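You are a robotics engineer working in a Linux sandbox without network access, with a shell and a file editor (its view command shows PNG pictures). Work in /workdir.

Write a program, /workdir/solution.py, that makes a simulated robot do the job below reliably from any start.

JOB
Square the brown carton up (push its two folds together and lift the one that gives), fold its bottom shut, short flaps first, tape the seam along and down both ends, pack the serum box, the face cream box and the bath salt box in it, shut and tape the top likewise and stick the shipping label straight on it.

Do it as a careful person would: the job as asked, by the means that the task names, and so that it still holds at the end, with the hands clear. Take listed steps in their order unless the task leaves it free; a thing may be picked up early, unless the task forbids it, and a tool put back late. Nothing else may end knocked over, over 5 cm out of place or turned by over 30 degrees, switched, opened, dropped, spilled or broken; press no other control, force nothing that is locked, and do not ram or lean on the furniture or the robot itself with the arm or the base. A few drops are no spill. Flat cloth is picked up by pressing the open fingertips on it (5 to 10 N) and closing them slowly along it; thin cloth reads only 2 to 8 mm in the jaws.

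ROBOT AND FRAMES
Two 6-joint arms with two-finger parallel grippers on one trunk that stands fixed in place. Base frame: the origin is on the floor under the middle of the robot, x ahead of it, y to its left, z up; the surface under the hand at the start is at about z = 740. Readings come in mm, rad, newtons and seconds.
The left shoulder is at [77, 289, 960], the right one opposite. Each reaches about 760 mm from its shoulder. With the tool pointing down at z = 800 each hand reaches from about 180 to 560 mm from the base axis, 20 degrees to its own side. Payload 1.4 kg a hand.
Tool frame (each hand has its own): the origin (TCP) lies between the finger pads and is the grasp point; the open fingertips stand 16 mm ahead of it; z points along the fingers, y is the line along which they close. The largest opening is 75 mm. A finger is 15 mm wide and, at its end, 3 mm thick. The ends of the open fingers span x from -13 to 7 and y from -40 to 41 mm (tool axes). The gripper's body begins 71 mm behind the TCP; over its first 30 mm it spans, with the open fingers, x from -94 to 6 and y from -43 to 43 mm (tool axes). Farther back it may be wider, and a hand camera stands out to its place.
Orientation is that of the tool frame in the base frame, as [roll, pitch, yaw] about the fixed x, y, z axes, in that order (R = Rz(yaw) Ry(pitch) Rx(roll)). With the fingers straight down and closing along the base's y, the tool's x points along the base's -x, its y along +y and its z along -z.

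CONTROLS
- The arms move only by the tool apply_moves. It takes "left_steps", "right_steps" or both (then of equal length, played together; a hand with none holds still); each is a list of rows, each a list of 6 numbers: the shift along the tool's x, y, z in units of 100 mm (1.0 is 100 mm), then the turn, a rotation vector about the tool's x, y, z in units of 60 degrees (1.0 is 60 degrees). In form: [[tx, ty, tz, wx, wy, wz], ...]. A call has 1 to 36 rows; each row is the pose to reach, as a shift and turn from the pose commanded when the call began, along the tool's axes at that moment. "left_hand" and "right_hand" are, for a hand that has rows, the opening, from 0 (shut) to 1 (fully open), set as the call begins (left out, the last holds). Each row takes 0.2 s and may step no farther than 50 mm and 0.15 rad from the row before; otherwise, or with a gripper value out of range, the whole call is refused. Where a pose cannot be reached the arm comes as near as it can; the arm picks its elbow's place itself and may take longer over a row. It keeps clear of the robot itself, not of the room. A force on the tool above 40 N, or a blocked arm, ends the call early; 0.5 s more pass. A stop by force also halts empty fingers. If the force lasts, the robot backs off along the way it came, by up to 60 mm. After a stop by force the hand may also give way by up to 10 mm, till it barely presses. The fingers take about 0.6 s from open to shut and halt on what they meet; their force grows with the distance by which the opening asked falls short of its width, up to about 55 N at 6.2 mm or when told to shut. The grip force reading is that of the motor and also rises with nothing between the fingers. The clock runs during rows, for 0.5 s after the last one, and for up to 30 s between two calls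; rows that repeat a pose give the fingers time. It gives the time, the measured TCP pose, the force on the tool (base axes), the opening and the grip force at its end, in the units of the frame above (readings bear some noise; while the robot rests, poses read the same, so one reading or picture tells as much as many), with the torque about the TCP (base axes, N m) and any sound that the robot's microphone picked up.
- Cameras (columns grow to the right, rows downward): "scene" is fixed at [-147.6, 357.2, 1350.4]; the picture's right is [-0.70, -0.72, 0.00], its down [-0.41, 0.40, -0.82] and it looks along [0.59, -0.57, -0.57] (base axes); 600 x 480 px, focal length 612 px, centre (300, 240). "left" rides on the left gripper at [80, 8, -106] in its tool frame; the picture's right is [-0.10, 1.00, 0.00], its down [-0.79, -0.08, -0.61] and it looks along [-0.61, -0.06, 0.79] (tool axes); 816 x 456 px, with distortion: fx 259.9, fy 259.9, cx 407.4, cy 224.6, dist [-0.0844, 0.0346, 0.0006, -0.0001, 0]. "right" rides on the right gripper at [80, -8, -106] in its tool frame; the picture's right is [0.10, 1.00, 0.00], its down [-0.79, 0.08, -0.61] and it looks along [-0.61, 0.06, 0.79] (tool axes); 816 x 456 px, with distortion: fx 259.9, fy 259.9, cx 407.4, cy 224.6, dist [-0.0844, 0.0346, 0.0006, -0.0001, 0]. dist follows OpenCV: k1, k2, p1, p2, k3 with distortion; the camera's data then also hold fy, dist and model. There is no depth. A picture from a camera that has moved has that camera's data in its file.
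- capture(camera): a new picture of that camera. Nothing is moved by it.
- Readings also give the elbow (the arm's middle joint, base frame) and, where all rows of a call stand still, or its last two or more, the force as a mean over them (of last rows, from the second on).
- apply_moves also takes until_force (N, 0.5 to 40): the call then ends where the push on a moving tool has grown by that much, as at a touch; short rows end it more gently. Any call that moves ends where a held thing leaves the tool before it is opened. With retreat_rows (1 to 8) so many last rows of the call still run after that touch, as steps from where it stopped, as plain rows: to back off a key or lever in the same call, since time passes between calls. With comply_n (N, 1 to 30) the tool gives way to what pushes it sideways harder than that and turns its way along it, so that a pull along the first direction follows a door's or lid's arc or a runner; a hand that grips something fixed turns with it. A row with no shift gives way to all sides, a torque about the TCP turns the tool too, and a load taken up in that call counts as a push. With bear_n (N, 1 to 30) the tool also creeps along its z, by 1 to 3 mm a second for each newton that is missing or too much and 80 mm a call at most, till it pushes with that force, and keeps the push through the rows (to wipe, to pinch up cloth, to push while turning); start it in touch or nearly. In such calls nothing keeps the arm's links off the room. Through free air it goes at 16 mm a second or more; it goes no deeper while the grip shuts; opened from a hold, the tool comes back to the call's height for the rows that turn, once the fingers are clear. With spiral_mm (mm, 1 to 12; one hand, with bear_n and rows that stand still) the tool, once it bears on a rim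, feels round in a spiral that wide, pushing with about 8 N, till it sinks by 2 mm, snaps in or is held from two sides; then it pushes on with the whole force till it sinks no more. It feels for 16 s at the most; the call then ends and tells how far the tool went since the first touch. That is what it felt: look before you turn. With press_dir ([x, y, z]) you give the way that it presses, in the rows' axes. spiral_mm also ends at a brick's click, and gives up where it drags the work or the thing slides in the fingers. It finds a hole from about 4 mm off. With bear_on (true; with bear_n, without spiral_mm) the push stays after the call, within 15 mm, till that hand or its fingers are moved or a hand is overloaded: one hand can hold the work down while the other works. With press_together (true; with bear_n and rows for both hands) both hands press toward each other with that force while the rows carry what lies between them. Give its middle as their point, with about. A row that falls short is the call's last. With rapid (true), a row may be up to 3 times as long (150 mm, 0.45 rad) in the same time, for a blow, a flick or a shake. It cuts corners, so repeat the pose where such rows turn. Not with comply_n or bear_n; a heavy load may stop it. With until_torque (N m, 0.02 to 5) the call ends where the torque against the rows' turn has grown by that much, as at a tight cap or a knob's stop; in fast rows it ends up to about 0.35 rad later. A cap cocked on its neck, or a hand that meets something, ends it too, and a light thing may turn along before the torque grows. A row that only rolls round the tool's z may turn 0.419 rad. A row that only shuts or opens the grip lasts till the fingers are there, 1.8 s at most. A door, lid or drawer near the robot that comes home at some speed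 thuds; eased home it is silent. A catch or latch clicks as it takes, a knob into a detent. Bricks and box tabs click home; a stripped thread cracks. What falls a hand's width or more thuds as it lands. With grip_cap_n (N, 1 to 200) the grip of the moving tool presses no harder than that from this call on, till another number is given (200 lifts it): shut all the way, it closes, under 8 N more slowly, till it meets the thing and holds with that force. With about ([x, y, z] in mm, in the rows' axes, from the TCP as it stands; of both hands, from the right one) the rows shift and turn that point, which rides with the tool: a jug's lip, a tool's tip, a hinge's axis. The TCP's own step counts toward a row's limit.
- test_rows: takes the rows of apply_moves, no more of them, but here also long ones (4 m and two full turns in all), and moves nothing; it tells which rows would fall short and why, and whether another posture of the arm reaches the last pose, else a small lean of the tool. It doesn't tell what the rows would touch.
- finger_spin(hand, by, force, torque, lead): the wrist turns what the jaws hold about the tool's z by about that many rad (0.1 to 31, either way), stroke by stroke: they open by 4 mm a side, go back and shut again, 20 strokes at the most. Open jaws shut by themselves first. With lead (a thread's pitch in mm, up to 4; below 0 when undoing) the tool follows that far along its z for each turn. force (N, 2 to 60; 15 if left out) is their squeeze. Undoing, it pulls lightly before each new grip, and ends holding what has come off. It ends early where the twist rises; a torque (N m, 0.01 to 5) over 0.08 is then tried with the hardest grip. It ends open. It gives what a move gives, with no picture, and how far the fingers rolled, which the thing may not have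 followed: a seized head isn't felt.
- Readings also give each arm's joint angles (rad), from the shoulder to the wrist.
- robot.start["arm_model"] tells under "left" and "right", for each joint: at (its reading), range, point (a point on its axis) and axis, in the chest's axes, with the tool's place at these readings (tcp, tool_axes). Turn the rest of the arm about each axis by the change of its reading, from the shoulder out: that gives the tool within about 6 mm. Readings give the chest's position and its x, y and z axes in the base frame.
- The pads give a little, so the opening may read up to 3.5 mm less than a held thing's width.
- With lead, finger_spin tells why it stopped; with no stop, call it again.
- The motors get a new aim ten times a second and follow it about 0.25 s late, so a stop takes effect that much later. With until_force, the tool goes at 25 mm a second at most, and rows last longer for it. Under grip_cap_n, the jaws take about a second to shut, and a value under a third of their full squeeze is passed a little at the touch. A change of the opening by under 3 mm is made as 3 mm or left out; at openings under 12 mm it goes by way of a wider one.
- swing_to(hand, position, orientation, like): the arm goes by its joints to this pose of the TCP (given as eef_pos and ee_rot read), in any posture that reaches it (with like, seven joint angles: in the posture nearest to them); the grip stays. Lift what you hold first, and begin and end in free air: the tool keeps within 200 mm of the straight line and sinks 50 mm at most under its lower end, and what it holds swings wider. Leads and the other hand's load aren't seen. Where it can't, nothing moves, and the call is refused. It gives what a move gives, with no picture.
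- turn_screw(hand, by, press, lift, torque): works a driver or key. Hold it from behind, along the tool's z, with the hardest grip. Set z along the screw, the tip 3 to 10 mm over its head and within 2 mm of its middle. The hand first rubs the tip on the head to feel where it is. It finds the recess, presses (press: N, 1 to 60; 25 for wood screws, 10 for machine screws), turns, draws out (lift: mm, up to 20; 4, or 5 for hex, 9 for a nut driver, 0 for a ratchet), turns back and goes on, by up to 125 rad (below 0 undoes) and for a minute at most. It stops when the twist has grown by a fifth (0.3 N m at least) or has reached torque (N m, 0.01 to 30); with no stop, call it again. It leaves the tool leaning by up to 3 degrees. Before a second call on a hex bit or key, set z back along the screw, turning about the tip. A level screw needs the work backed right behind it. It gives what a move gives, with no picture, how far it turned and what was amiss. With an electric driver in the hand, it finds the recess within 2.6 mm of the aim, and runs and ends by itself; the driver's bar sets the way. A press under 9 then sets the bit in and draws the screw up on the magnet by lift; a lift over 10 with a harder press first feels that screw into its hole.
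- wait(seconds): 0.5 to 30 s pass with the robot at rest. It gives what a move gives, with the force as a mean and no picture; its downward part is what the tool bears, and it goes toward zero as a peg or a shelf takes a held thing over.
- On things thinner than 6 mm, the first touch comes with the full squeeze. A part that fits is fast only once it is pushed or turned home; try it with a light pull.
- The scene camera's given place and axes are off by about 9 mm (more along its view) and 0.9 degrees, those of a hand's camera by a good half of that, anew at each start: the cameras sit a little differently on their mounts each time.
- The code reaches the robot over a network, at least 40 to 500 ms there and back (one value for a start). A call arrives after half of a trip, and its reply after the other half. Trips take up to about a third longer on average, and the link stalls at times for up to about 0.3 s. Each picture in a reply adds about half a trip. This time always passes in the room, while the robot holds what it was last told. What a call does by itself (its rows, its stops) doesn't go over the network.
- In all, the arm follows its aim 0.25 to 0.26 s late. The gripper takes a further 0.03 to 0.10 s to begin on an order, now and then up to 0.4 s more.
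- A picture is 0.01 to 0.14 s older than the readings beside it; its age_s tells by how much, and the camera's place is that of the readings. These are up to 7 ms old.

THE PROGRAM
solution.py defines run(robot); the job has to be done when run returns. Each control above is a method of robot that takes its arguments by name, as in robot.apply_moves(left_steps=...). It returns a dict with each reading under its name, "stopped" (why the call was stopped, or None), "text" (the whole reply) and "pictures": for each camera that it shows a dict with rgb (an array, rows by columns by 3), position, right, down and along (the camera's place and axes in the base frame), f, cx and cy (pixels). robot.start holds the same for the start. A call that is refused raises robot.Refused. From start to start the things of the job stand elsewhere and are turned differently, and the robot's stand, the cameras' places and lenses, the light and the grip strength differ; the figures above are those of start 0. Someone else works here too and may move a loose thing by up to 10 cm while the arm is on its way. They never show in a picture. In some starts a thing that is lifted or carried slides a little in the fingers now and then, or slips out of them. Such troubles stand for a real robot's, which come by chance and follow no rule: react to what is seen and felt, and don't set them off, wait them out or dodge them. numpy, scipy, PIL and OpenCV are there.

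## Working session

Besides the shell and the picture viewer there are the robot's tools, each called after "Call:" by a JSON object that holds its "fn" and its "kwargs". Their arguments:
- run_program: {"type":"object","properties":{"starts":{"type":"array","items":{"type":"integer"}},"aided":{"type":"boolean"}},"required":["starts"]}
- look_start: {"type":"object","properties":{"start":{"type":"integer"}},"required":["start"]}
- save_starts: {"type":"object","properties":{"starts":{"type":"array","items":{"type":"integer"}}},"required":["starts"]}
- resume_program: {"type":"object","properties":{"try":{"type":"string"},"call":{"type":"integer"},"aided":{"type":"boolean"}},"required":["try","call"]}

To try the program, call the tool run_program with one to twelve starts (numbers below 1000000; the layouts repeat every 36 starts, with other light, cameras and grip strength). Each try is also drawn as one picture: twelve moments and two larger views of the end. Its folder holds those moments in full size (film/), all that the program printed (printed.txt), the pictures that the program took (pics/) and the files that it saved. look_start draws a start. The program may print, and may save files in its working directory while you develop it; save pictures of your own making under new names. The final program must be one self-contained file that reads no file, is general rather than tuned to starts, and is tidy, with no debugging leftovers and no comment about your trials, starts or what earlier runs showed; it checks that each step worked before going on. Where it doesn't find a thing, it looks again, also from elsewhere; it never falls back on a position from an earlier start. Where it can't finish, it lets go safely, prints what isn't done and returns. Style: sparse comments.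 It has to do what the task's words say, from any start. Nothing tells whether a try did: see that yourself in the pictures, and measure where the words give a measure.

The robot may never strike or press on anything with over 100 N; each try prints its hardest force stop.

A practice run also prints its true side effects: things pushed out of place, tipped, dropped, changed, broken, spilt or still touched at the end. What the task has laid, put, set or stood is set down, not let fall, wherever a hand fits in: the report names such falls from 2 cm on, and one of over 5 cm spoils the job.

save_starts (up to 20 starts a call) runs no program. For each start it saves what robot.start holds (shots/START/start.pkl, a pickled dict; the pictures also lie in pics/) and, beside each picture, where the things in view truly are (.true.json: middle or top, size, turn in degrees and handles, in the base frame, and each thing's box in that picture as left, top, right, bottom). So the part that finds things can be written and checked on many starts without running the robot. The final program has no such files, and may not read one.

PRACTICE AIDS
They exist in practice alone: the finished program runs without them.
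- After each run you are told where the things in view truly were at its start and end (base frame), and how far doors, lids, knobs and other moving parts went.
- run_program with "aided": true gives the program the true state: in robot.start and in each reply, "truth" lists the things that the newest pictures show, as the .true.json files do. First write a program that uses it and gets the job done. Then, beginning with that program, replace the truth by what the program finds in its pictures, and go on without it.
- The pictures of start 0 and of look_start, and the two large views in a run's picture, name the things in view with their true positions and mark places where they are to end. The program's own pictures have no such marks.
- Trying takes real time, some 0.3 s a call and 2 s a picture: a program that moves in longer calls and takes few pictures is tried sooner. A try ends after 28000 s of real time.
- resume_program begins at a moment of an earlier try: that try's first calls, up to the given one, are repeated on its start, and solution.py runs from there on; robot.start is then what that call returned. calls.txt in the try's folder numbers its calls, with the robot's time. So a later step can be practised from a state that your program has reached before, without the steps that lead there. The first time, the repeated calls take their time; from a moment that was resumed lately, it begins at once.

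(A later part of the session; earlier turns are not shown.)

```bash
cd /workdir; ls -la . lib w | head -120; wc -l lib/*.py
```

```text
.:
total 56
drwxr-xr-x 10 agent agent  4096 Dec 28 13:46 .
drwxr-xr-x 22 root  root   4096 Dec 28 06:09 ..
drwxr-xr-x  3 agent agent  4096 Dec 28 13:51 lib
drwxr-xr-x  3 agent agent  4096 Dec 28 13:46 old
drwxr-xr-x  2 agent agent  4096 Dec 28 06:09 pics
drwxr-xr-x 99 agent agent  4096 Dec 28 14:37 runs
drwxr-xr-x 38 agent agent  4096 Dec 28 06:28 shots
-rw-r--r--  1 agent agent   101 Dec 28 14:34 solution.py
drwxr-xr-x  3 agent agent  4096 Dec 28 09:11 src
drwxr-xr-x  3 agent agent  4096 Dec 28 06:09 start0
drwxr-xr-x  3 agent agent  4096 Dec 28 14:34 w

lib:
total 156
drwxr-xr-x  3 agent agent  4096 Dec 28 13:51 .
drwxr-xr-x 10 agent agent  4096 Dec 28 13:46 ..
drwxr-xr-x  2 agent agent  4096 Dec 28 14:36 __pycache__
-rw-r--r--  1 agent agent  7324 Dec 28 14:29 a_geom.py
-rw-r--r--  1 agent agent 10329 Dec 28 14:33 b2_cam.py
-rw-r--r--  1 agent agent 12529 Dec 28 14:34 b3_find.py
-rw-r--r--  1 agent agent  5211 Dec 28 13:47 b4_carton.py
-rw-r--r--  1 agent agent  7427 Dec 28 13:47 b5_look.py
-rw-r--r--  1 agent agent 14939 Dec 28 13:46 b_motion.py
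-rw-r--r--  1 agent agent  6843 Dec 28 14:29 c_flaps.py
-rw-r--r--  1 agent agent  9855 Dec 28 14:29 d_tape.py
-rw-r--r--  1 agent agent  8365 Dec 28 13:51 dev.py
-rw-r--r--  1 agent agent  8548 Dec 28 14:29 f_turn.py
-rw-r--r--  1 agent agent  8341 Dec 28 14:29 g_pack.py
-rw-r--r--  1 agent agent 10416 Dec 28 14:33 h_square.py
-rw-r--r--  1 agent agent  3914 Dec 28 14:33 i_label.py
-rw-r--r--  1 agent agent  2020 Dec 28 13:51 j_job.py

w:
total 92980
drwxr-xr-x  3 agent agent     4096 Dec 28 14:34 .
drwxr-xr-x 10 agent agent     4096 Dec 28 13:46 ..
drwxr-xr-x  2 agent agent     4096 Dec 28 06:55 __pycache__
-rw-r--r--  1 agent agent   150251 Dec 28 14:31 a.png
-rw-r--r--  1 agent agent  2470194 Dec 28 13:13 b.png
-rw-r--r--  1 agent agent   413981 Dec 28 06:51 ba.pkl
-rw-r--r--  1 agent agent     3168 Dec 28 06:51 ba.py
-rw-r--r--  1 agent agent  1525656 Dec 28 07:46 c.png
-rw-r--r--  1 agent agent     1478 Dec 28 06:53 cal19.py
-rw-r--r--  1 agent agent      318 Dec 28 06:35 crop.py
-rw-r--r--  1 agent agent     2758 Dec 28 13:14 design.py
-rw-r--r--  1 agent agent      159 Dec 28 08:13 dry.py
-rw-r--r--  1 agent agent    11643 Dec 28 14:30 dryA.txt
-rw-r--r--  1 agent agent    23575 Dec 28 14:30 dryB.txt
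-rw-r--r--  1 agent agent     2761 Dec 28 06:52 edgefit0.py
-rw-r--r--  1 agent agent     1752 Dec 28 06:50 edges0.py
-rw-r--r--  1 agent agent     2233 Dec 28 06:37 exp_cal.py
-rw-r--r--  1 agent agent     1238 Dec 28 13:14 exp_label.py
-rw-r--r--  1 agent agent     1035 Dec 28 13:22 exp_views.py
-rw-r--r--  1 agent agent     1147 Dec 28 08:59 fg.py
-rw-r--r--  1 agent agent      396 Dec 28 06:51 fit.pkl
-rw-r--r--  1 agent agent      388 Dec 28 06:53 fit_left.pkl
-rw-r--r--  1 agent agent      388 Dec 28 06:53 fit_right.pkl
-rw-r--r--  1 agent agent     1148 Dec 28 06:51 fiterr.py
-rw-r--r--  1 agent agent     1448 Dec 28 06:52 fiterr2.py
-rw-r--r--  1 agent agent      986 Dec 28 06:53 fiterr3.py
-rw-r--r--  1 agent agent     2164 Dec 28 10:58 flip1.py
-rw-r--r--  1 agent agent      584 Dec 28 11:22 flip2.py
-rw-r--r--  1 agent agent     1020 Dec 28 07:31 gunreach.py
-rw-r--r--  1 agent agent      818 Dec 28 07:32 gunreach2.py
-rw-r--r--  1 agent agent     1103 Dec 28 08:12 handv.py
-rw-r--r--  1 agent agent      743 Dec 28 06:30 kin0.py
-rwxr-xr-x  1 agent agent      244 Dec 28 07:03 last.sh
-rw-r--r--  1 agent agent     2301 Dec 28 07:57 lay.py
-rw-r--r--  1 agent agent     1039 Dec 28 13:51 layout0.pkl
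-rw-r--r--  1 agent agent     1039 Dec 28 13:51 layout1.pkl
-rw-r--r--  1 agent agent     1073 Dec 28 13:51 layout11.pkl
-rw-r--r--  1 agent agent     1039 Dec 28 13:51 layout17.pkl
-rw-r--r--  1 agent agent     1039 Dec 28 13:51 layout22.pkl
-rw-r--r--  1 agent agent     1073 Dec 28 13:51 layout23.pkl
-rw-r--r--  1 agent agent     1039 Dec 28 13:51 layout3.pkl
-rw-r--r--  1 agent agent     1039 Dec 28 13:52 layout30.pkl
-rw-r--r--  1 agent agent     1039 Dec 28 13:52 layout32.pkl
-rw-r--r--  1 agent agent     1073 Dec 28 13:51 layout4.pkl
-rw-r--r--  1 agent agent     1039 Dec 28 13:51 layout6.pkl
-rw-r--r--  1 agent agent     1039 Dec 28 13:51 layout9.pkl
-rw-r--r--  1 agent agent     2953 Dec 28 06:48 mask_left.png
-rw-r--r--  1 agent agent     3092 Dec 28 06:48 mask_right.png
-rw-r--r--  1 agent agent     2410 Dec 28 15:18 mem.txt
-rw-r--r--  1 agent agent      114 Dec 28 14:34 memlog.sh
-rw-r--r--  1 agent agent      797 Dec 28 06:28 mont.py
-rw-r--r--  1 agent agent      547 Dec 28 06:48 mount.py
-rw-r--r--  1 agent agent     1697 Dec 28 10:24 place1.py
-rw-r--r--  1 agent agent     1211 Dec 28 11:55 place2.py
-rw-r--r--  1 agent agent      650 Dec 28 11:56 place3.py
-rw-r--r--  1 agent agent      489 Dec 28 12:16 place4.py
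-rw-r--r--  1 agent agent      715 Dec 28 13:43 place5.py
-rw-r--r--  1 agent agent      331 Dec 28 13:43 place6.py
-rw-r--r--  1 agent agent      301 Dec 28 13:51 relay.py
-rw-r--r--  1 agent agent 90309725 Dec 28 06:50 sfm.pkl
-rw-r--r--  1 agent agent     1747 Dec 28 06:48 sfm.py
-rw-r--r--  1 agent agent     1315 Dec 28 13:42 showcl.py
-rw-r--r--  1 agent agent     1301 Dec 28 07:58 sq.py
-rw-r--r--  1 agent agent     1168 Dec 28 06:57 stiff.py
-rw-r--r--  1 agent agent     1218 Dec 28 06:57 stiff2.py
-rw-r--r--  1 agent agent      543 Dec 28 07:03 stiff3.py
-rw-r--r--  1 agent agent      677 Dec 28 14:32 t4.py
-rw-r--r--  1 agent agent     1076 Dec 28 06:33 t_kin.py
-rw-r--r--  1 agent agent      800 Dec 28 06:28 tab.py
-rw-r--r--  1 agent agent      452 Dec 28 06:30 tab2.py
-rw-r--r--  1 agent agent      713 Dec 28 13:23 tcal.py
-rw-r--r--  1 agent agent     1245 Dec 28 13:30 tfind.py
-rw-r--r--  1 agent agent     6440 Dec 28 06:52 truecams.pkl
-rw-r--r--  1 agent agent      855 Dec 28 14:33 tsurvey.py
-rw-r--r--  1 agent agent     2442 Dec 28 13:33 vload.py
-rw-r--r--  1 agent agent      825 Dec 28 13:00 zoom.py
   203 lib/a_geom.py
   196 lib/b2_cam.py
   245 lib/b3_find.py
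   115 lib/b4_carton.py
   157 lib/b5_look.py
   307 lib/b_motion.py
   121 lib/c_flaps.py
   192 lib/d_tape.py
   123 lib/dev.py
   148 lib/f_turn.py
   162 lib/g_pack.py
   176 lib/h_square.py
    79 lib/i_label.py
    53 lib/j_job.py
  2277 total
```

```bash
cd /workdir/lib; cat a_geom.py b_motion.py
```

```text
import contextlib
import copy
import itertools

import cv2
import numpy as np
from scipy.optimize import least_squares
from scipy.spatial.transform import Rotation

HANDS = ("left", "right")
OTHER = {"left": "right", "right": "left"}
SIDE = {"left": 1.0, "right": -1.0}
X, Y, Z = np.eye(3)
TABLE = 740.0


# ---------------------------------------------------------------- geometry

def unit(v):
    v = np.asarray(v, float)
    return v / np.linalg.norm(v, axis=-1, keepdims=True)


def dot(a, b):
    return (a * b).sum(-1)


def rot(axis, deg):
    v = unit(axis) * np.radians(np.asarray(deg, float))[..., None]
    return Rotation.from_rotvec(v.reshape(-1, 3)).as_matrix().reshape(v.shape[:-1] + (3, 3))


def rotvec(R):
    return Rotation.from_matrix(R.reshape(-1, 3, 3)).as_rotvec().reshape(R.shape[:-1])


def pose(p=(0, 0, 0), R=np.eye(3)):
    p, R = np.asarray(p, float), np.asarray(R, float)
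    T = np.zeros(np.broadcast_shapes(p.shape[:-1], R.shape[:-2]) + (4, 4))
    T[..., :3, :3], T[..., :3, 3], T[..., 3, 3] = R, p, 1.0
    return T


def inv(T):
    return np.linalg.inv(T)


def put(T, pts):
    return np.asarray(pts, float) @ T[:3, :3].T + T[:3, 3]


def spun(R, v):
    return (R[..., :3, :3] @ np.asarray(v, float)[..., None])[..., 0]


def frame(z, x):
    """Axes with the given z, and x as near to the given one as can be."""
    z = unit(z)
    x = unit(x - z * dot(np.asarray(x, float), z)[..., None])
    z = np.broadcast_to(z, x.shape)
    return np.stack([x, np.cross(z, x), z], -1)


def heading(deg):
    a = np.radians(deg)
    return np.stack([np.cos(a), np.sin(a), 0.0 * a], -1)


def bearing(v):
    return float(np.degrees(np.arctan2(v[1], v[0])))


def wrap(deg, period=360.0):
    return (deg + period / 2) % period - period / 2


def grid_of(*axes):
    return np.array(list(itertools.product(*axes)), float)


def shifted(T, d):
    return pose(T[..., :3, 3] + d, T[..., :3, :3])


def blend(A, B, s):
    R = A[:3, :3] @ Rotation.from_rotvec(s * rotvec(A[:3, :3].T @ B[:3, :3])).as_matrix()
    return pose(A[:3, 3] + s * (B[:3, 3] - A[:3, 3]), R)


def apart(A, B):
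    """Distance and angle between poses."""
    cos = ((A[..., :3, :3] * B[..., :3, :3]).sum((-1, -2)) - 1) / 2
    return np.linalg.norm(B[..., :3, 3] - A[..., :3, 3], axis=-1), np.arccos(np.clip(cos, -1, 1))


def orientations(axis, upto, step=12, rolls=20):
    """Tool orientations whose fingers lie within upto degrees of axis."""
    F = frame(axis, np.array([-1.0, 0.013, -0.7]))
    zs = [F[:, 2]]
    for t in np.radians(np.arange(step, upto + 1, step)):
        a = np.linspace(0, 2 * np.pi, max(4, int(2 * np.pi * np.sin(t) / np.radians(step))), endpoint=False)
        zs += list(np.c_[np.sin(t) * np.cos(a), np.sin(t) * np.sin(a), np.full(len(a), np.cos(t))] @ F.T)
    return (frame(np.array(zs), F[:, 0] + 0.01)[:, None] @ rot(Z, np.arange(0, 360, rolls))).reshape(-1, 3, 3)


# ---------------------------------------------------------------- the arm

Q_LO = np.array([-2.583, -1.536, 0.035, -1.536, 0.035, -2.059])
Q_HI = np.array([3.019, 2.059, 3.054, 1.536, 3.107, 2.059])
UPPER, FORE, FORE_BEND = 264.0, float(np.hypot(245.0, 60.0)), float(np.arctan2(60.0, 245.0))
WRIST, HAND_LEN, HAND_OFF = 74.0, 166.3, 44.0
TIP = np.array([1.0, 0.0, 16.0])
TIP_CORNERS = np.array([[x, y, 16.0] for x in (7, -5) for y in (2, -2)])


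def root(hand):
    return np.array([60.0, 300.0 * SIDE[hand], 960.0])


def nominal_mount(hand):
    return pose([79.5, 7.7 * SIDE[hand], -106.0], frame([-0.6092, -0.0597 * SIDE[hand], 0.7908], [-0.0975 * SIDE[hand], 0.9952, 0.0]))


def links(hand, q):
    """Points on the six joint axes, the axes, and the tool's pose."""
    s = SIDE[hand]
    q1, q2, q3, q4, q5, q6 = (np.asarray(q)[..., i, None] for i in range(6))
    e = np.cos(q1) * X - s * np.sin(q1) * Y
    n = np.cos(q1) * Y + s * np.sin(q1) * X
    along = lambda a: np.sin(a) * e + np.cos(a) * Z
    shoulder = root(hand) + 20.0 * e
    elbow = shoulder + UPPER * along(q2)
    wrist = elbow + FORE * along(q2 + q3 - FORE_BEND)
    d = along(q2 + q3 + q4)
    centre = wrist + WRIST * d
    b = s * (q5 - np.pi / 2)
    z, y0 = np.cos(b) * d + np.sin(b) * n, np.cos(b) * n - np.sin(b) * d
    k = np.cross(n, d)
    x = np.cos(q6) * k - s * np.sin(q6) * y0
    T = pose(centre + HAND_LEN * z + HAND_OFF * x, np.stack([x, np.cross(z, x), z], -1))
    points = np.stack([root(hand) + 0 * e, shoulder, elbow, wrist, centre, centre], -2)
    return points, np.stack([-s * Z + 0 * e, n, n, n, -s * k, -s * z], -2), T


def fk(hand, q):
    return links(hand, q)[2]


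def ik(hand, T):
    """Joint angles for a tool pose, and the reach to spare in units of 100 mm."""
    s = SIDE[hand]
    x, z = T[..., :3, 0], T[..., :3, 2]
    v = T[..., :3, 3] - HAND_LEN * z - HAND_OFF * x - root(hand)
    yaw = np.arctan2(v[..., 1], v[..., 0])
    e, n = heading(np.degrees(yaw)), heading(np.degrees(yaw) + 90)
    b = np.arcsin(np.clip(dot(z, n), -1, 1))
    a4 = np.arctan2(dot(z, e), z[..., 2]) % (2 * np.pi)
    d = np.sin(a4)[..., None] * e + np.cos(a4)[..., None] * Z
    r, h = dot(v, e) - 20.0 - WRIST * np.sin(a4), v[..., 2] - WRIST * np.cos(a4)
    reach = np.hypot(r, h)
    bend = np.arccos(np.clip((reach ** 2 - UPPER ** 2 - FORE ** 2) / (2 * UPPER * FORE), -1, 1))
    q2 = np.arctan2(r, h) - np.arctan2(FORE * np.sin(bend), UPPER + FORE * np.cos(bend))
    q3 = bend + FORE_BEND
    y0 = np.cos(b)[..., None] * n - np.sin(b)[..., None] * d
    roll = np.arctan2(dot(x, y0), dot(x, np.cross(y0, z)))
    return np.stack([-s * yaw, q2, q3, a4 - q2 - q3, np.pi / 2 + s * b, -s * roll], -1), (UPPER + FORE - 4.0 - reach) / 100.0


def hand_balls(opening):
    """Spheres (x, y, z, radius) round the hand in its tool frame; the first four are the fingertips."""
    finger = [(7, 2, 16), (-5, 2, 16), (7, 6, -10), (-22, 6, -10), (8, 15, -32), (-42, 15, -28), (-66, 20, -39),
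              (-92, 24, -45), (8, 25, -60), (-42, 25, -60), (-92, 24, -65)]
    balls = [(x, s * (opening / 2 + y), z, 0) for x, y, z in finger for s in (-1, 1)]
    balls += [(x, y, -85, 15) for x in (-8, -44, -80) for y in (-32, 0, 32)]
    balls += [(-44, 0, -120, 36), (-44, 0, -166, 46), (85, 0, -122, 24), (50, 0, -125, 9), (20, 0, -125, 9)]
    return np.array(balls, float)


def box(p, R, half):
    return pose(p, R), np.asarray(half, float)


def box_gap(balls, T, half):
    d = np.abs((balls[..., :3] - T[:3, 3].astype(np.float32)) @ T[:3, :3].astype(np.float32)) - half.astype(np.float32)
    out = np.maximum(d, 0)
    return np.sqrt(np.einsum("...i,...i", out, out)) + np.minimum(np.maximum(np.maximum(d[..., 0], d[..., 1]), d[..., 2]), 0) - balls[..., 3]


def clearance(balls, boxes):
    gap = np.full(balls.shape[:-2], 200.0)
    for T, half in boxes:
        gap = np.minimum(gap, box_gap(balls, T, half).min(-1))
    return gap


def ball_gap(A, B):
    a, b = A[..., :3] - np.float32([400, 0, 900]), B[..., :3] - np.float32([400, 0, 900])
    d2 = dot(a, a)[..., :, None] + dot(b, b)[..., None, :] - 2 * a @ np.swapaxes(b, -1, -2)
    return (np.sqrt(np.maximum(d2, 0)) - A[..., :, None, 3] - B[..., None, :, 3]).min((-1, -2))


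TRUNK = [box([0, 0, 700], np.eye(3), [135, 360, 200])] + [box([60, y, 950], np.eye(3), [60, 60, 60]) for y in (-300, 300)]
TOP = [box([600, 0, TABLE - 50], np.eye(3), [450, 1200, 50])]
from a_geom import *
def trace(*a):  #D
    f = lambda w, i=0: w.arm.hand[0] + ':' + ','.join(f'{k[:4]}{m[i]:.1f}' for k, m in w.margins.items())  #D
    print('   ', *[f(x) if isinstance(x, Ways) else f(*x) if isinstance(x, tuple) and isinstance(x[0], Ways) else np.round(x, 1).tolist() if isinstance(x, (np.ndarray, float, np.floating)) else x for x in a], flush=True)  #D


# ---------------------------------------------------------------- moving

STIFFNESS = np.array([80.0, 80, 80, 10, 10, 10])
STICTION = np.array([.005, .012, .011, .010, .008, .007])
NO_FORCE = np.zeros(3)


class Failed(Exception):
    pass


class Stopped(Failed):
    pass


class Moved(Failed):
    pass


class Arm:
    """One arm: its calibration, what it was told, and what it holds."""

    def __init__(self, hand):
        self.hand = hand
        self.base, self.offset, self.mount = np.eye(4), np.zeros(6), nominal_mount(hand)
        self.q = self.read = self.command = self.aim = None
        self.opening = self.width = 75.0
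        self.push, self.play = NO_FORCE, np.zeros(6)
        self.wood = np.zeros(3, np.float32)
        self.release()

    def hold(self, balls, weight=0.0, centre=NO_FORCE, lever=NO_FORCE):
        self.held, self.weight, self.centre, self.lever = balls, weight, centre, lever

    def release(self):
        self.hold(np.zeros((0, 4)))

    def tool(self, q):
        return self.base @ fk(self.hand, q + self.offset)

    @property
    def at(self):
        return self.tool(self.q)

    @property
    def goal(self):
        return self.tool(self.aim)

    def solve(self, T):
        """Joint readings for a true tool pose, and their least distance to a limit."""
        q, spare = ik(self.hand, inv(self.base) @ T)
        q = q - self.offset
        return q, np.minimum(np.minimum(q - Q_LO, Q_HI - q).min(-1), 3 * spare)

    def balls(self, q, opening=None):
        """Spheres round the hand, what it holds and, last of all, five along the forearm."""
        points, _, T = links(self.hand, q + self.offset)
        B = np.r_[hand_balls(self.width if opening is None else opening), self.held]
        k = np.linspace(0, 1, 5)[:, None]
        P = np.concatenate([B[:, :3] @ np.swapaxes(T[..., :3, :3], -1, -2) + T[..., None, :3, 3],
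                            points[..., 3:4, :] * (1 - k) + points[..., 2:3, :] * k], -2)
        radii = np.broadcast_to(np.r_[B[:, 3], 46, 38, 38, 45, 55][:, None], P.shape[:-1] + (1,))
        return np.concatenate([put(self.base, P), radii], -1).astype(np.float32)

    def lag(self, q, force):
        """How far the soft joints give under a force of the tool and the weight that it carries."""
        points, axes, T = links(self.hand, q)
        torque = np.cross(axes, (put(T, self.lever) - points) / 1000) @ force
        return (torque + self.weight * np.cross(axes, (put(T, self.centre) - points) / 1000)[:, 2]) / STIFFNESS

    def order(self, q, force):
        self.play = np.clip(self.play + 1.5 * (q - self.aim), -STICTION, STICTION)
        self.aim, self.push = q, force
        return fk(self.hand, np.clip(q + self.play + self.lag(q, force), Q_LO + .01, Q_HI - .01))

    def exerted(self):
        """The force of the tool, by how far the joints trail their command."""
        idle = self.lag(self.q, NO_FORCE)
        J = np.array([self.lag(self.q, e) - idle for e in np.eye(3)]).T
        return np.linalg.lstsq(J, ik(self.hand, self.command)[0] - self.q - self.play - idle, rcond=None)[0]


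class Ways:
    """Candidate tool paths (candidates x keys) of one arm, scored by their worst margin; 1 is ample."""

    def __init__(self, arm, T, opening=0.0, count=600):
        q, room = arm.solve(T)
        keep = np.argsort(-room.min(1))[:max(int((room.min(1) > 0.08).sum()), 10)]
        self.arm, self.T, self.index, self.count = arm, T[keep], keep, count
        self.balls = arm.balls(q[keep], opening)
        self.margins = {"reach": room[keep].min(1) / 0.25, "trunk": clearance(self.balls[..., :-3, :], TRUNK).min(1) / 25}
        self.bonus = -0.12 * np.abs(q[keep, 0] - arm.aim).max(-1)

    def clear(self, name, boxes, mm, keys=slice(None), first=0):
        self.margins[name] = clearance(self.balls[:, keys, first:], boxes).min(1) / mm
        return self.prune()

    def slope(self, touched, keys, give=0.0):
        """The fingers have to stand off what their tips touch."""
        far = np.minimum(np.linalg.norm(hand_balls(0)[4:, :3] - TIP, axis=1), 70)
        gaps = [box_gap(self.balls[:, k, 4:4 + len(far)], *b) / far for k, b in zip(keys, touched)]
        self.margins["slope"] = (np.min(gaps, (0, 2)) + give) / 0.25
        return self.prune()

    def score(self):
        M = np.array(list(self.margins.values()))
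        return np.minimum(M.min(0), 1.3) + 0.2 * np.minimum(M, 2).mean(0) + self.bonus

    def prune(self, count=None):
        keep = np.argsort(-self.score())[:count or self.count]
        self.T, self.balls, self.index, self.bonus = self.T[keep], self.balls[keep], self.index[keep], self.bonus[keep]
        self.margins = {k: m[keep] for k, m in self.margins.items()}
        return self

    def margin(self, i=0):
        return np.min([m[i] for m in self.margins.values()], 0)

    def by_group(self, groups, size):
        """The best margin in each group of size candidates."""
        best = np.full(groups, -9.0)
        np.maximum.at(best, self.index // size, self.margin(slice(None)))
        return best

    def best(self):
        trace('way', self.arm.hand, self)  #D
        if self.margin() < 0:
            raise Failed("the hand cannot get there")
        return list(self.T[0])


def best_pair(a, b, keys=(-1,)):
    """The best two ways of the two arms that keep apart."""
    ia, ib = (np.unique(np.geomspace(1, len(w.T), 36).astype(int) - 1) for w in (a, b))
    A, B = (w.balls[i][:, [min(k, w.T.shape[1] - 1) for k in keys], ::2] for w, i in ((a, ia), (b, ib)))
    gap = np.array([ball_gap(one, B).min(1) for one in A])
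    sa, sb = a.score()[ia][:, None], b.score()[ib][None]
    i, j = np.unravel_index(np.argmax(np.minimum(np.minimum(sa, sb), (gap - 15) / 22) + 0.3 * (sa + sb)), gap.shape)
    trace('pair', round(float(gap[i, j])), (a, ia[i]), (b, ib[j]))  #D
    if min(a.margin(ia[i]), b.margin(ib[j]), gap[i, j]) < 0:
        raise Failed("the hands cannot get there")
    return a.T[ia[i]], b.T[ib[j]]


POINTING = orientations(-Z, 96)


def fingertip_paths(points, normals, turns=None, facing=0.15):
    """Poses of shut fingers whose tips touch a surface at the points, in all orientations that face it."""
    R = POINTING[:, None] if turns is None else (turns[:, None] @ POINTING[None, :, None]).reshape(-1, len(points), 3, 3)
    R = np.broadcast_to(R, (len(R), len(points), 3, 3))
    R = R[(dot(R[..., 2], normals) < -facing).all(1)]
    return touching(points, normals, R)


def touching(points, normals, R):
    tips = TIP_CORNERS @ np.swapaxes(R, -1, -2)
    middle = tips.mean(-2)
    sunk = dot(tips, normals[..., None, :]).min(-1) - dot(middle, normals)
    return pose(points - middle - sunk[..., None] * normals, R)


def resting_pose(hand):
    return pose([300, 380 * SIDE[hand], 980], frame([0.2, 0, -1], -X))


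class Mover:
    def __init__(self, robot):
        self.robot, self.heard = robot, ""
        self.arms = {h: Arm(h) for h in HANDS}
        self.left, self.right = self.arms["left"], self.arms["right"]
        self.rng = np.random.default_rng(0)
        self.note(robot.start)
        for arm in self.arms.values():
            arm.command, arm.aim = arm.read, arm.q

    def note(self, reply):
        for h, arm in self.arms.items():
            if h + "_eef_pos" in reply:
                arm.read = pose(reply[h + "_eef_pos"], Rotation.from_euler("xyz", reply[h + "_ee_rot"]).as_matrix())
                arm.q, arm.opening = np.delete(reply[h + "_joint angles"], 2), reply[h + "_opening"]
        return reply

    def call(self, name, **args):
        return self.note(getattr(self.robot, name)(**args))

    def play(self, paths, grips=None, hold=0, fast=False, **options):
        """Runs lists of (joint readings, force) as rows."""
        grips = grips or {}
        paths = {h: paths.get(h) or [(self.arms[h].aim, self.arms[h].push)] for h in {*paths, *grips}}
        count = max(map(len, paths.values())) + hold
        raw = {h: [self.arms[h].command] + [self.arms[h].order(*p[min(i, len(p) - 1)]) for i in range(count)]
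               for h, p in paths.items()}
        limit = np.array([49.0, 0.148]) * (3 if fast else 1)
        rows = {h: [] for h in raw}
        for i in range(count):
            parts = int(max(np.max(apart(p[i], p[i + 1]) / limit) for p in raw.values())) + 1
            for h, p in raw.items():
                rows[h] += [blend(p[i], p[i + 1], (j + 1) / parts) for j in range(parts)]
        if fast:
            options["rapid"] = True
        for first in range(0, len(next(iter(rows.values()))), 36):
            args = dict(options)
            for h, p in rows.items():
                arm, part = self.arms[h], p[first:first + 36]
                D = inv(arm.command) @ np.array(part)
                args[h + "_steps"] = np.c_[D[:, :3, 3] / 100, rotvec(D[:, :3, :3]) / (np.pi / 3)].tolist()
                arm.command = part[-1]
                if h in grips and not first:
                    args[h + "_hand"], arm.width = grips[h] / 75.0, grips[h]
            reply = self.call("apply_moves", **args)
            self.heard += "".join(line for line in reply["text"].splitlines() if line.startswith("heard"))
            if reply["stopped"] or "out of reach" in reply["text"]:
                for h in rows:
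                    self.settle(self.arms[h])
                raise Stopped(reply["stopped"] or "a pose is out of reach")

    def settle(self, arm):
        """After a call that was cut short, sets the arm's command to where it stands."""
        arm.command, arm.aim, arm.push, arm.play = arm.read, arm.q, NO_FORCE, np.zeros(6)
        try:
            self.call("swing_to", hand=arm.hand, position=arm.read[:3, 3].tolist(), like=np.insert(arm.q, 2, 0.0).tolist(),
                      orientation=Rotation.from_matrix(arm.read[:3, :3]).as_euler("xyz").tolist())
        except self.robot.Refused:
            pass

    def go(self, mm=35.0, rad=0.12, rows=1, grips=None, hold=0, options=None, **goals):
        """Straight moves, in step for both hands, through lists of poses or of (pose, force)."""
        legs = {}
        for h, G in goals.items():
            G = [g if isinstance(g, tuple) else (g, NO_FORCE) for g in (G if isinstance(G, list) else [G])]
            legs[h] = [(self.arms[h].goal, self.arms[h].push)] + G
        paths = {h: [] for h in legs}
        for i in range(max(map(len, legs.values()), default=1) - 1):
            moving = {h: L[i:i + 2] for h, L in legs.items() if i + 1 < len(L)}
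            n = max([rows] + [int(np.ceil(np.max(apart(a[0], b[0]) / np.array([mm, rad])))) for a, b in moving.values()])
            for h, ((A, f), (B, g)) in moving.items():
                for s in np.arange(1, n + 1) / n:
                    paths[h].append((self.arms[h].solve(blend(A, B, s))[0], f + (g - f) * s))
        self.play(paths, grips, hold, **(options or {}))

    def curve(self, arm, goal, boxes, other, opening, margin=25.0):
        """A joint-space curve to goal that keeps off the boxes and the other arm, and how badly it fails to."""
        s = np.linspace(0, 1, 25)[:, None]
        line, bows = arm.aim + s * (goal - arm.aim), np.c_[3 * s * (1 - s) ** 2, 3 * s * s * (1 - s)]

        def gaps(Q):
            B = arm.balls(Q, opening)
            gap = np.minimum(clearance(B, boxes), clearance(B[..., :-3, :], TRUNK))
            return B, gap if other is None else np.minimum(gap, ball_gap(B, other) - 12)

        ends, end_gaps = gaps(line[[0, -1]])

        def cost(bend):
            Q = np.clip(line + bows @ bend, np.minimum(Q_LO + .05, line), np.maximum(Q_HI - .05, line))
            Q[..., 2] = np.maximum(Q[..., 2], np.minimum(0.55, line[:, 2]))
            B, gap = gaps(Q)
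            away = [np.linalg.norm(B[..., ::6, :3] - e[::6, :3], axis=-1).min(-1) for e in ends]
            need = np.minimum(margin, np.minimum(end_gaps[0] + 0.15 * away[0], end_gaps[1] + 0.15 * away[1]) - 2)
            T = fk(arm.hand, Q)
            mm, rad = apart(T[..., 1:, :, :], T[..., :-1, :, :])
            short = np.maximum(need - gap, 0)
            return np.maximum(mm / 45, rad / 0.14).sum(-1) + short.sum(-1) + 2 * short.max(-1), short.max(-1), Q

        best = [c[0] for c in cost(np.zeros((1, 2, 6)))]
        for attempt in range(4):
            if best[1] < 4 + 2 * attempt:
                break
            mean, spread = np.zeros((2, 6)), np.full((2, 6), 0.3 + 0.15 * attempt)
            for _ in range(7):
                bend = mean + spread * self.rng.standard_normal((40, 2, 6))
                bend[0] = mean
                total, short, Q = cost(bend)
                elite = np.argsort(total)[:6]
                mean, spread = bend[elite].mean(0), 0.5 * spread + 0.4 * bend[elite].std(0)
                if total[elite[0]] < best[0]:
                    best = [total[elite[0]], short[elite[0]], Q[elite[0]]]
        return best[2], best[1]

    def travel(self, boxes, grips=None, speed=1.0, **goals):
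        """Free moves round the obstacles, of both hands at once where they can pass each other."""
        grips = grips or {}
        wide = {h: max(arm.width, grips.get(h, 0)) for h, arm in self.arms.items()}
        goal = {h: self.arms[h].solve(T)[0] for h, T in goals.items()}
        shape = lambda h, q: self.arms[h].balls(q, wide[h])
        if len(goal) == 2:
            plan = {h: self.curve(self.arms[h], goal[h], boxes, None, wide[h]) for h in HANDS}
            gap = ball_gap(*(shape(h, plan[h][0]) for h in HANDS))
            if gap.min() < min(35, gap[0] - 2, gap[-1] - 2):
                first = max(HANDS, key=lambda h: ball_gap(shape(h, plan[h][0]), shape(OTHER[h], self.arms[OTHER[h]].aim)).min())
                for h in (first, OTHER[first]):
                    self.travel(boxes, {k: v for k, v in grips.items() if k == h}, speed, **{h: goals[h]})
                return
        else:
            plan = {h: self.curve(self.arms[h], goal[h], boxes, shape(OTHER[h], self.arms[OTHER[h]].aim), wide[h]) for h in goal}
        if max(short for _, short in plan.values()) > 18:
            raise Failed("no free way for the arm")
        steps = [apart(T[1:], T[:-1]) for T in (fk(h, Q) for h, (Q, _) in plan.items())]
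        time = np.r_[0, np.cumsum(np.max([np.maximum(mm / 45, rad / 0.135) for mm, rad in steps], 0) / speed + 1e-6)]
        when = np.linspace(0, time[-1], int(time[-1]) + 2)[1:]
        paths = {h: [(q, NO_FORCE) for q in np.array([np.interp(when, time, c) for c in Q.T]).T] for h, (Q, _) in plan.items()}
        self.play(paths, grips, fast=speed > 1)
```

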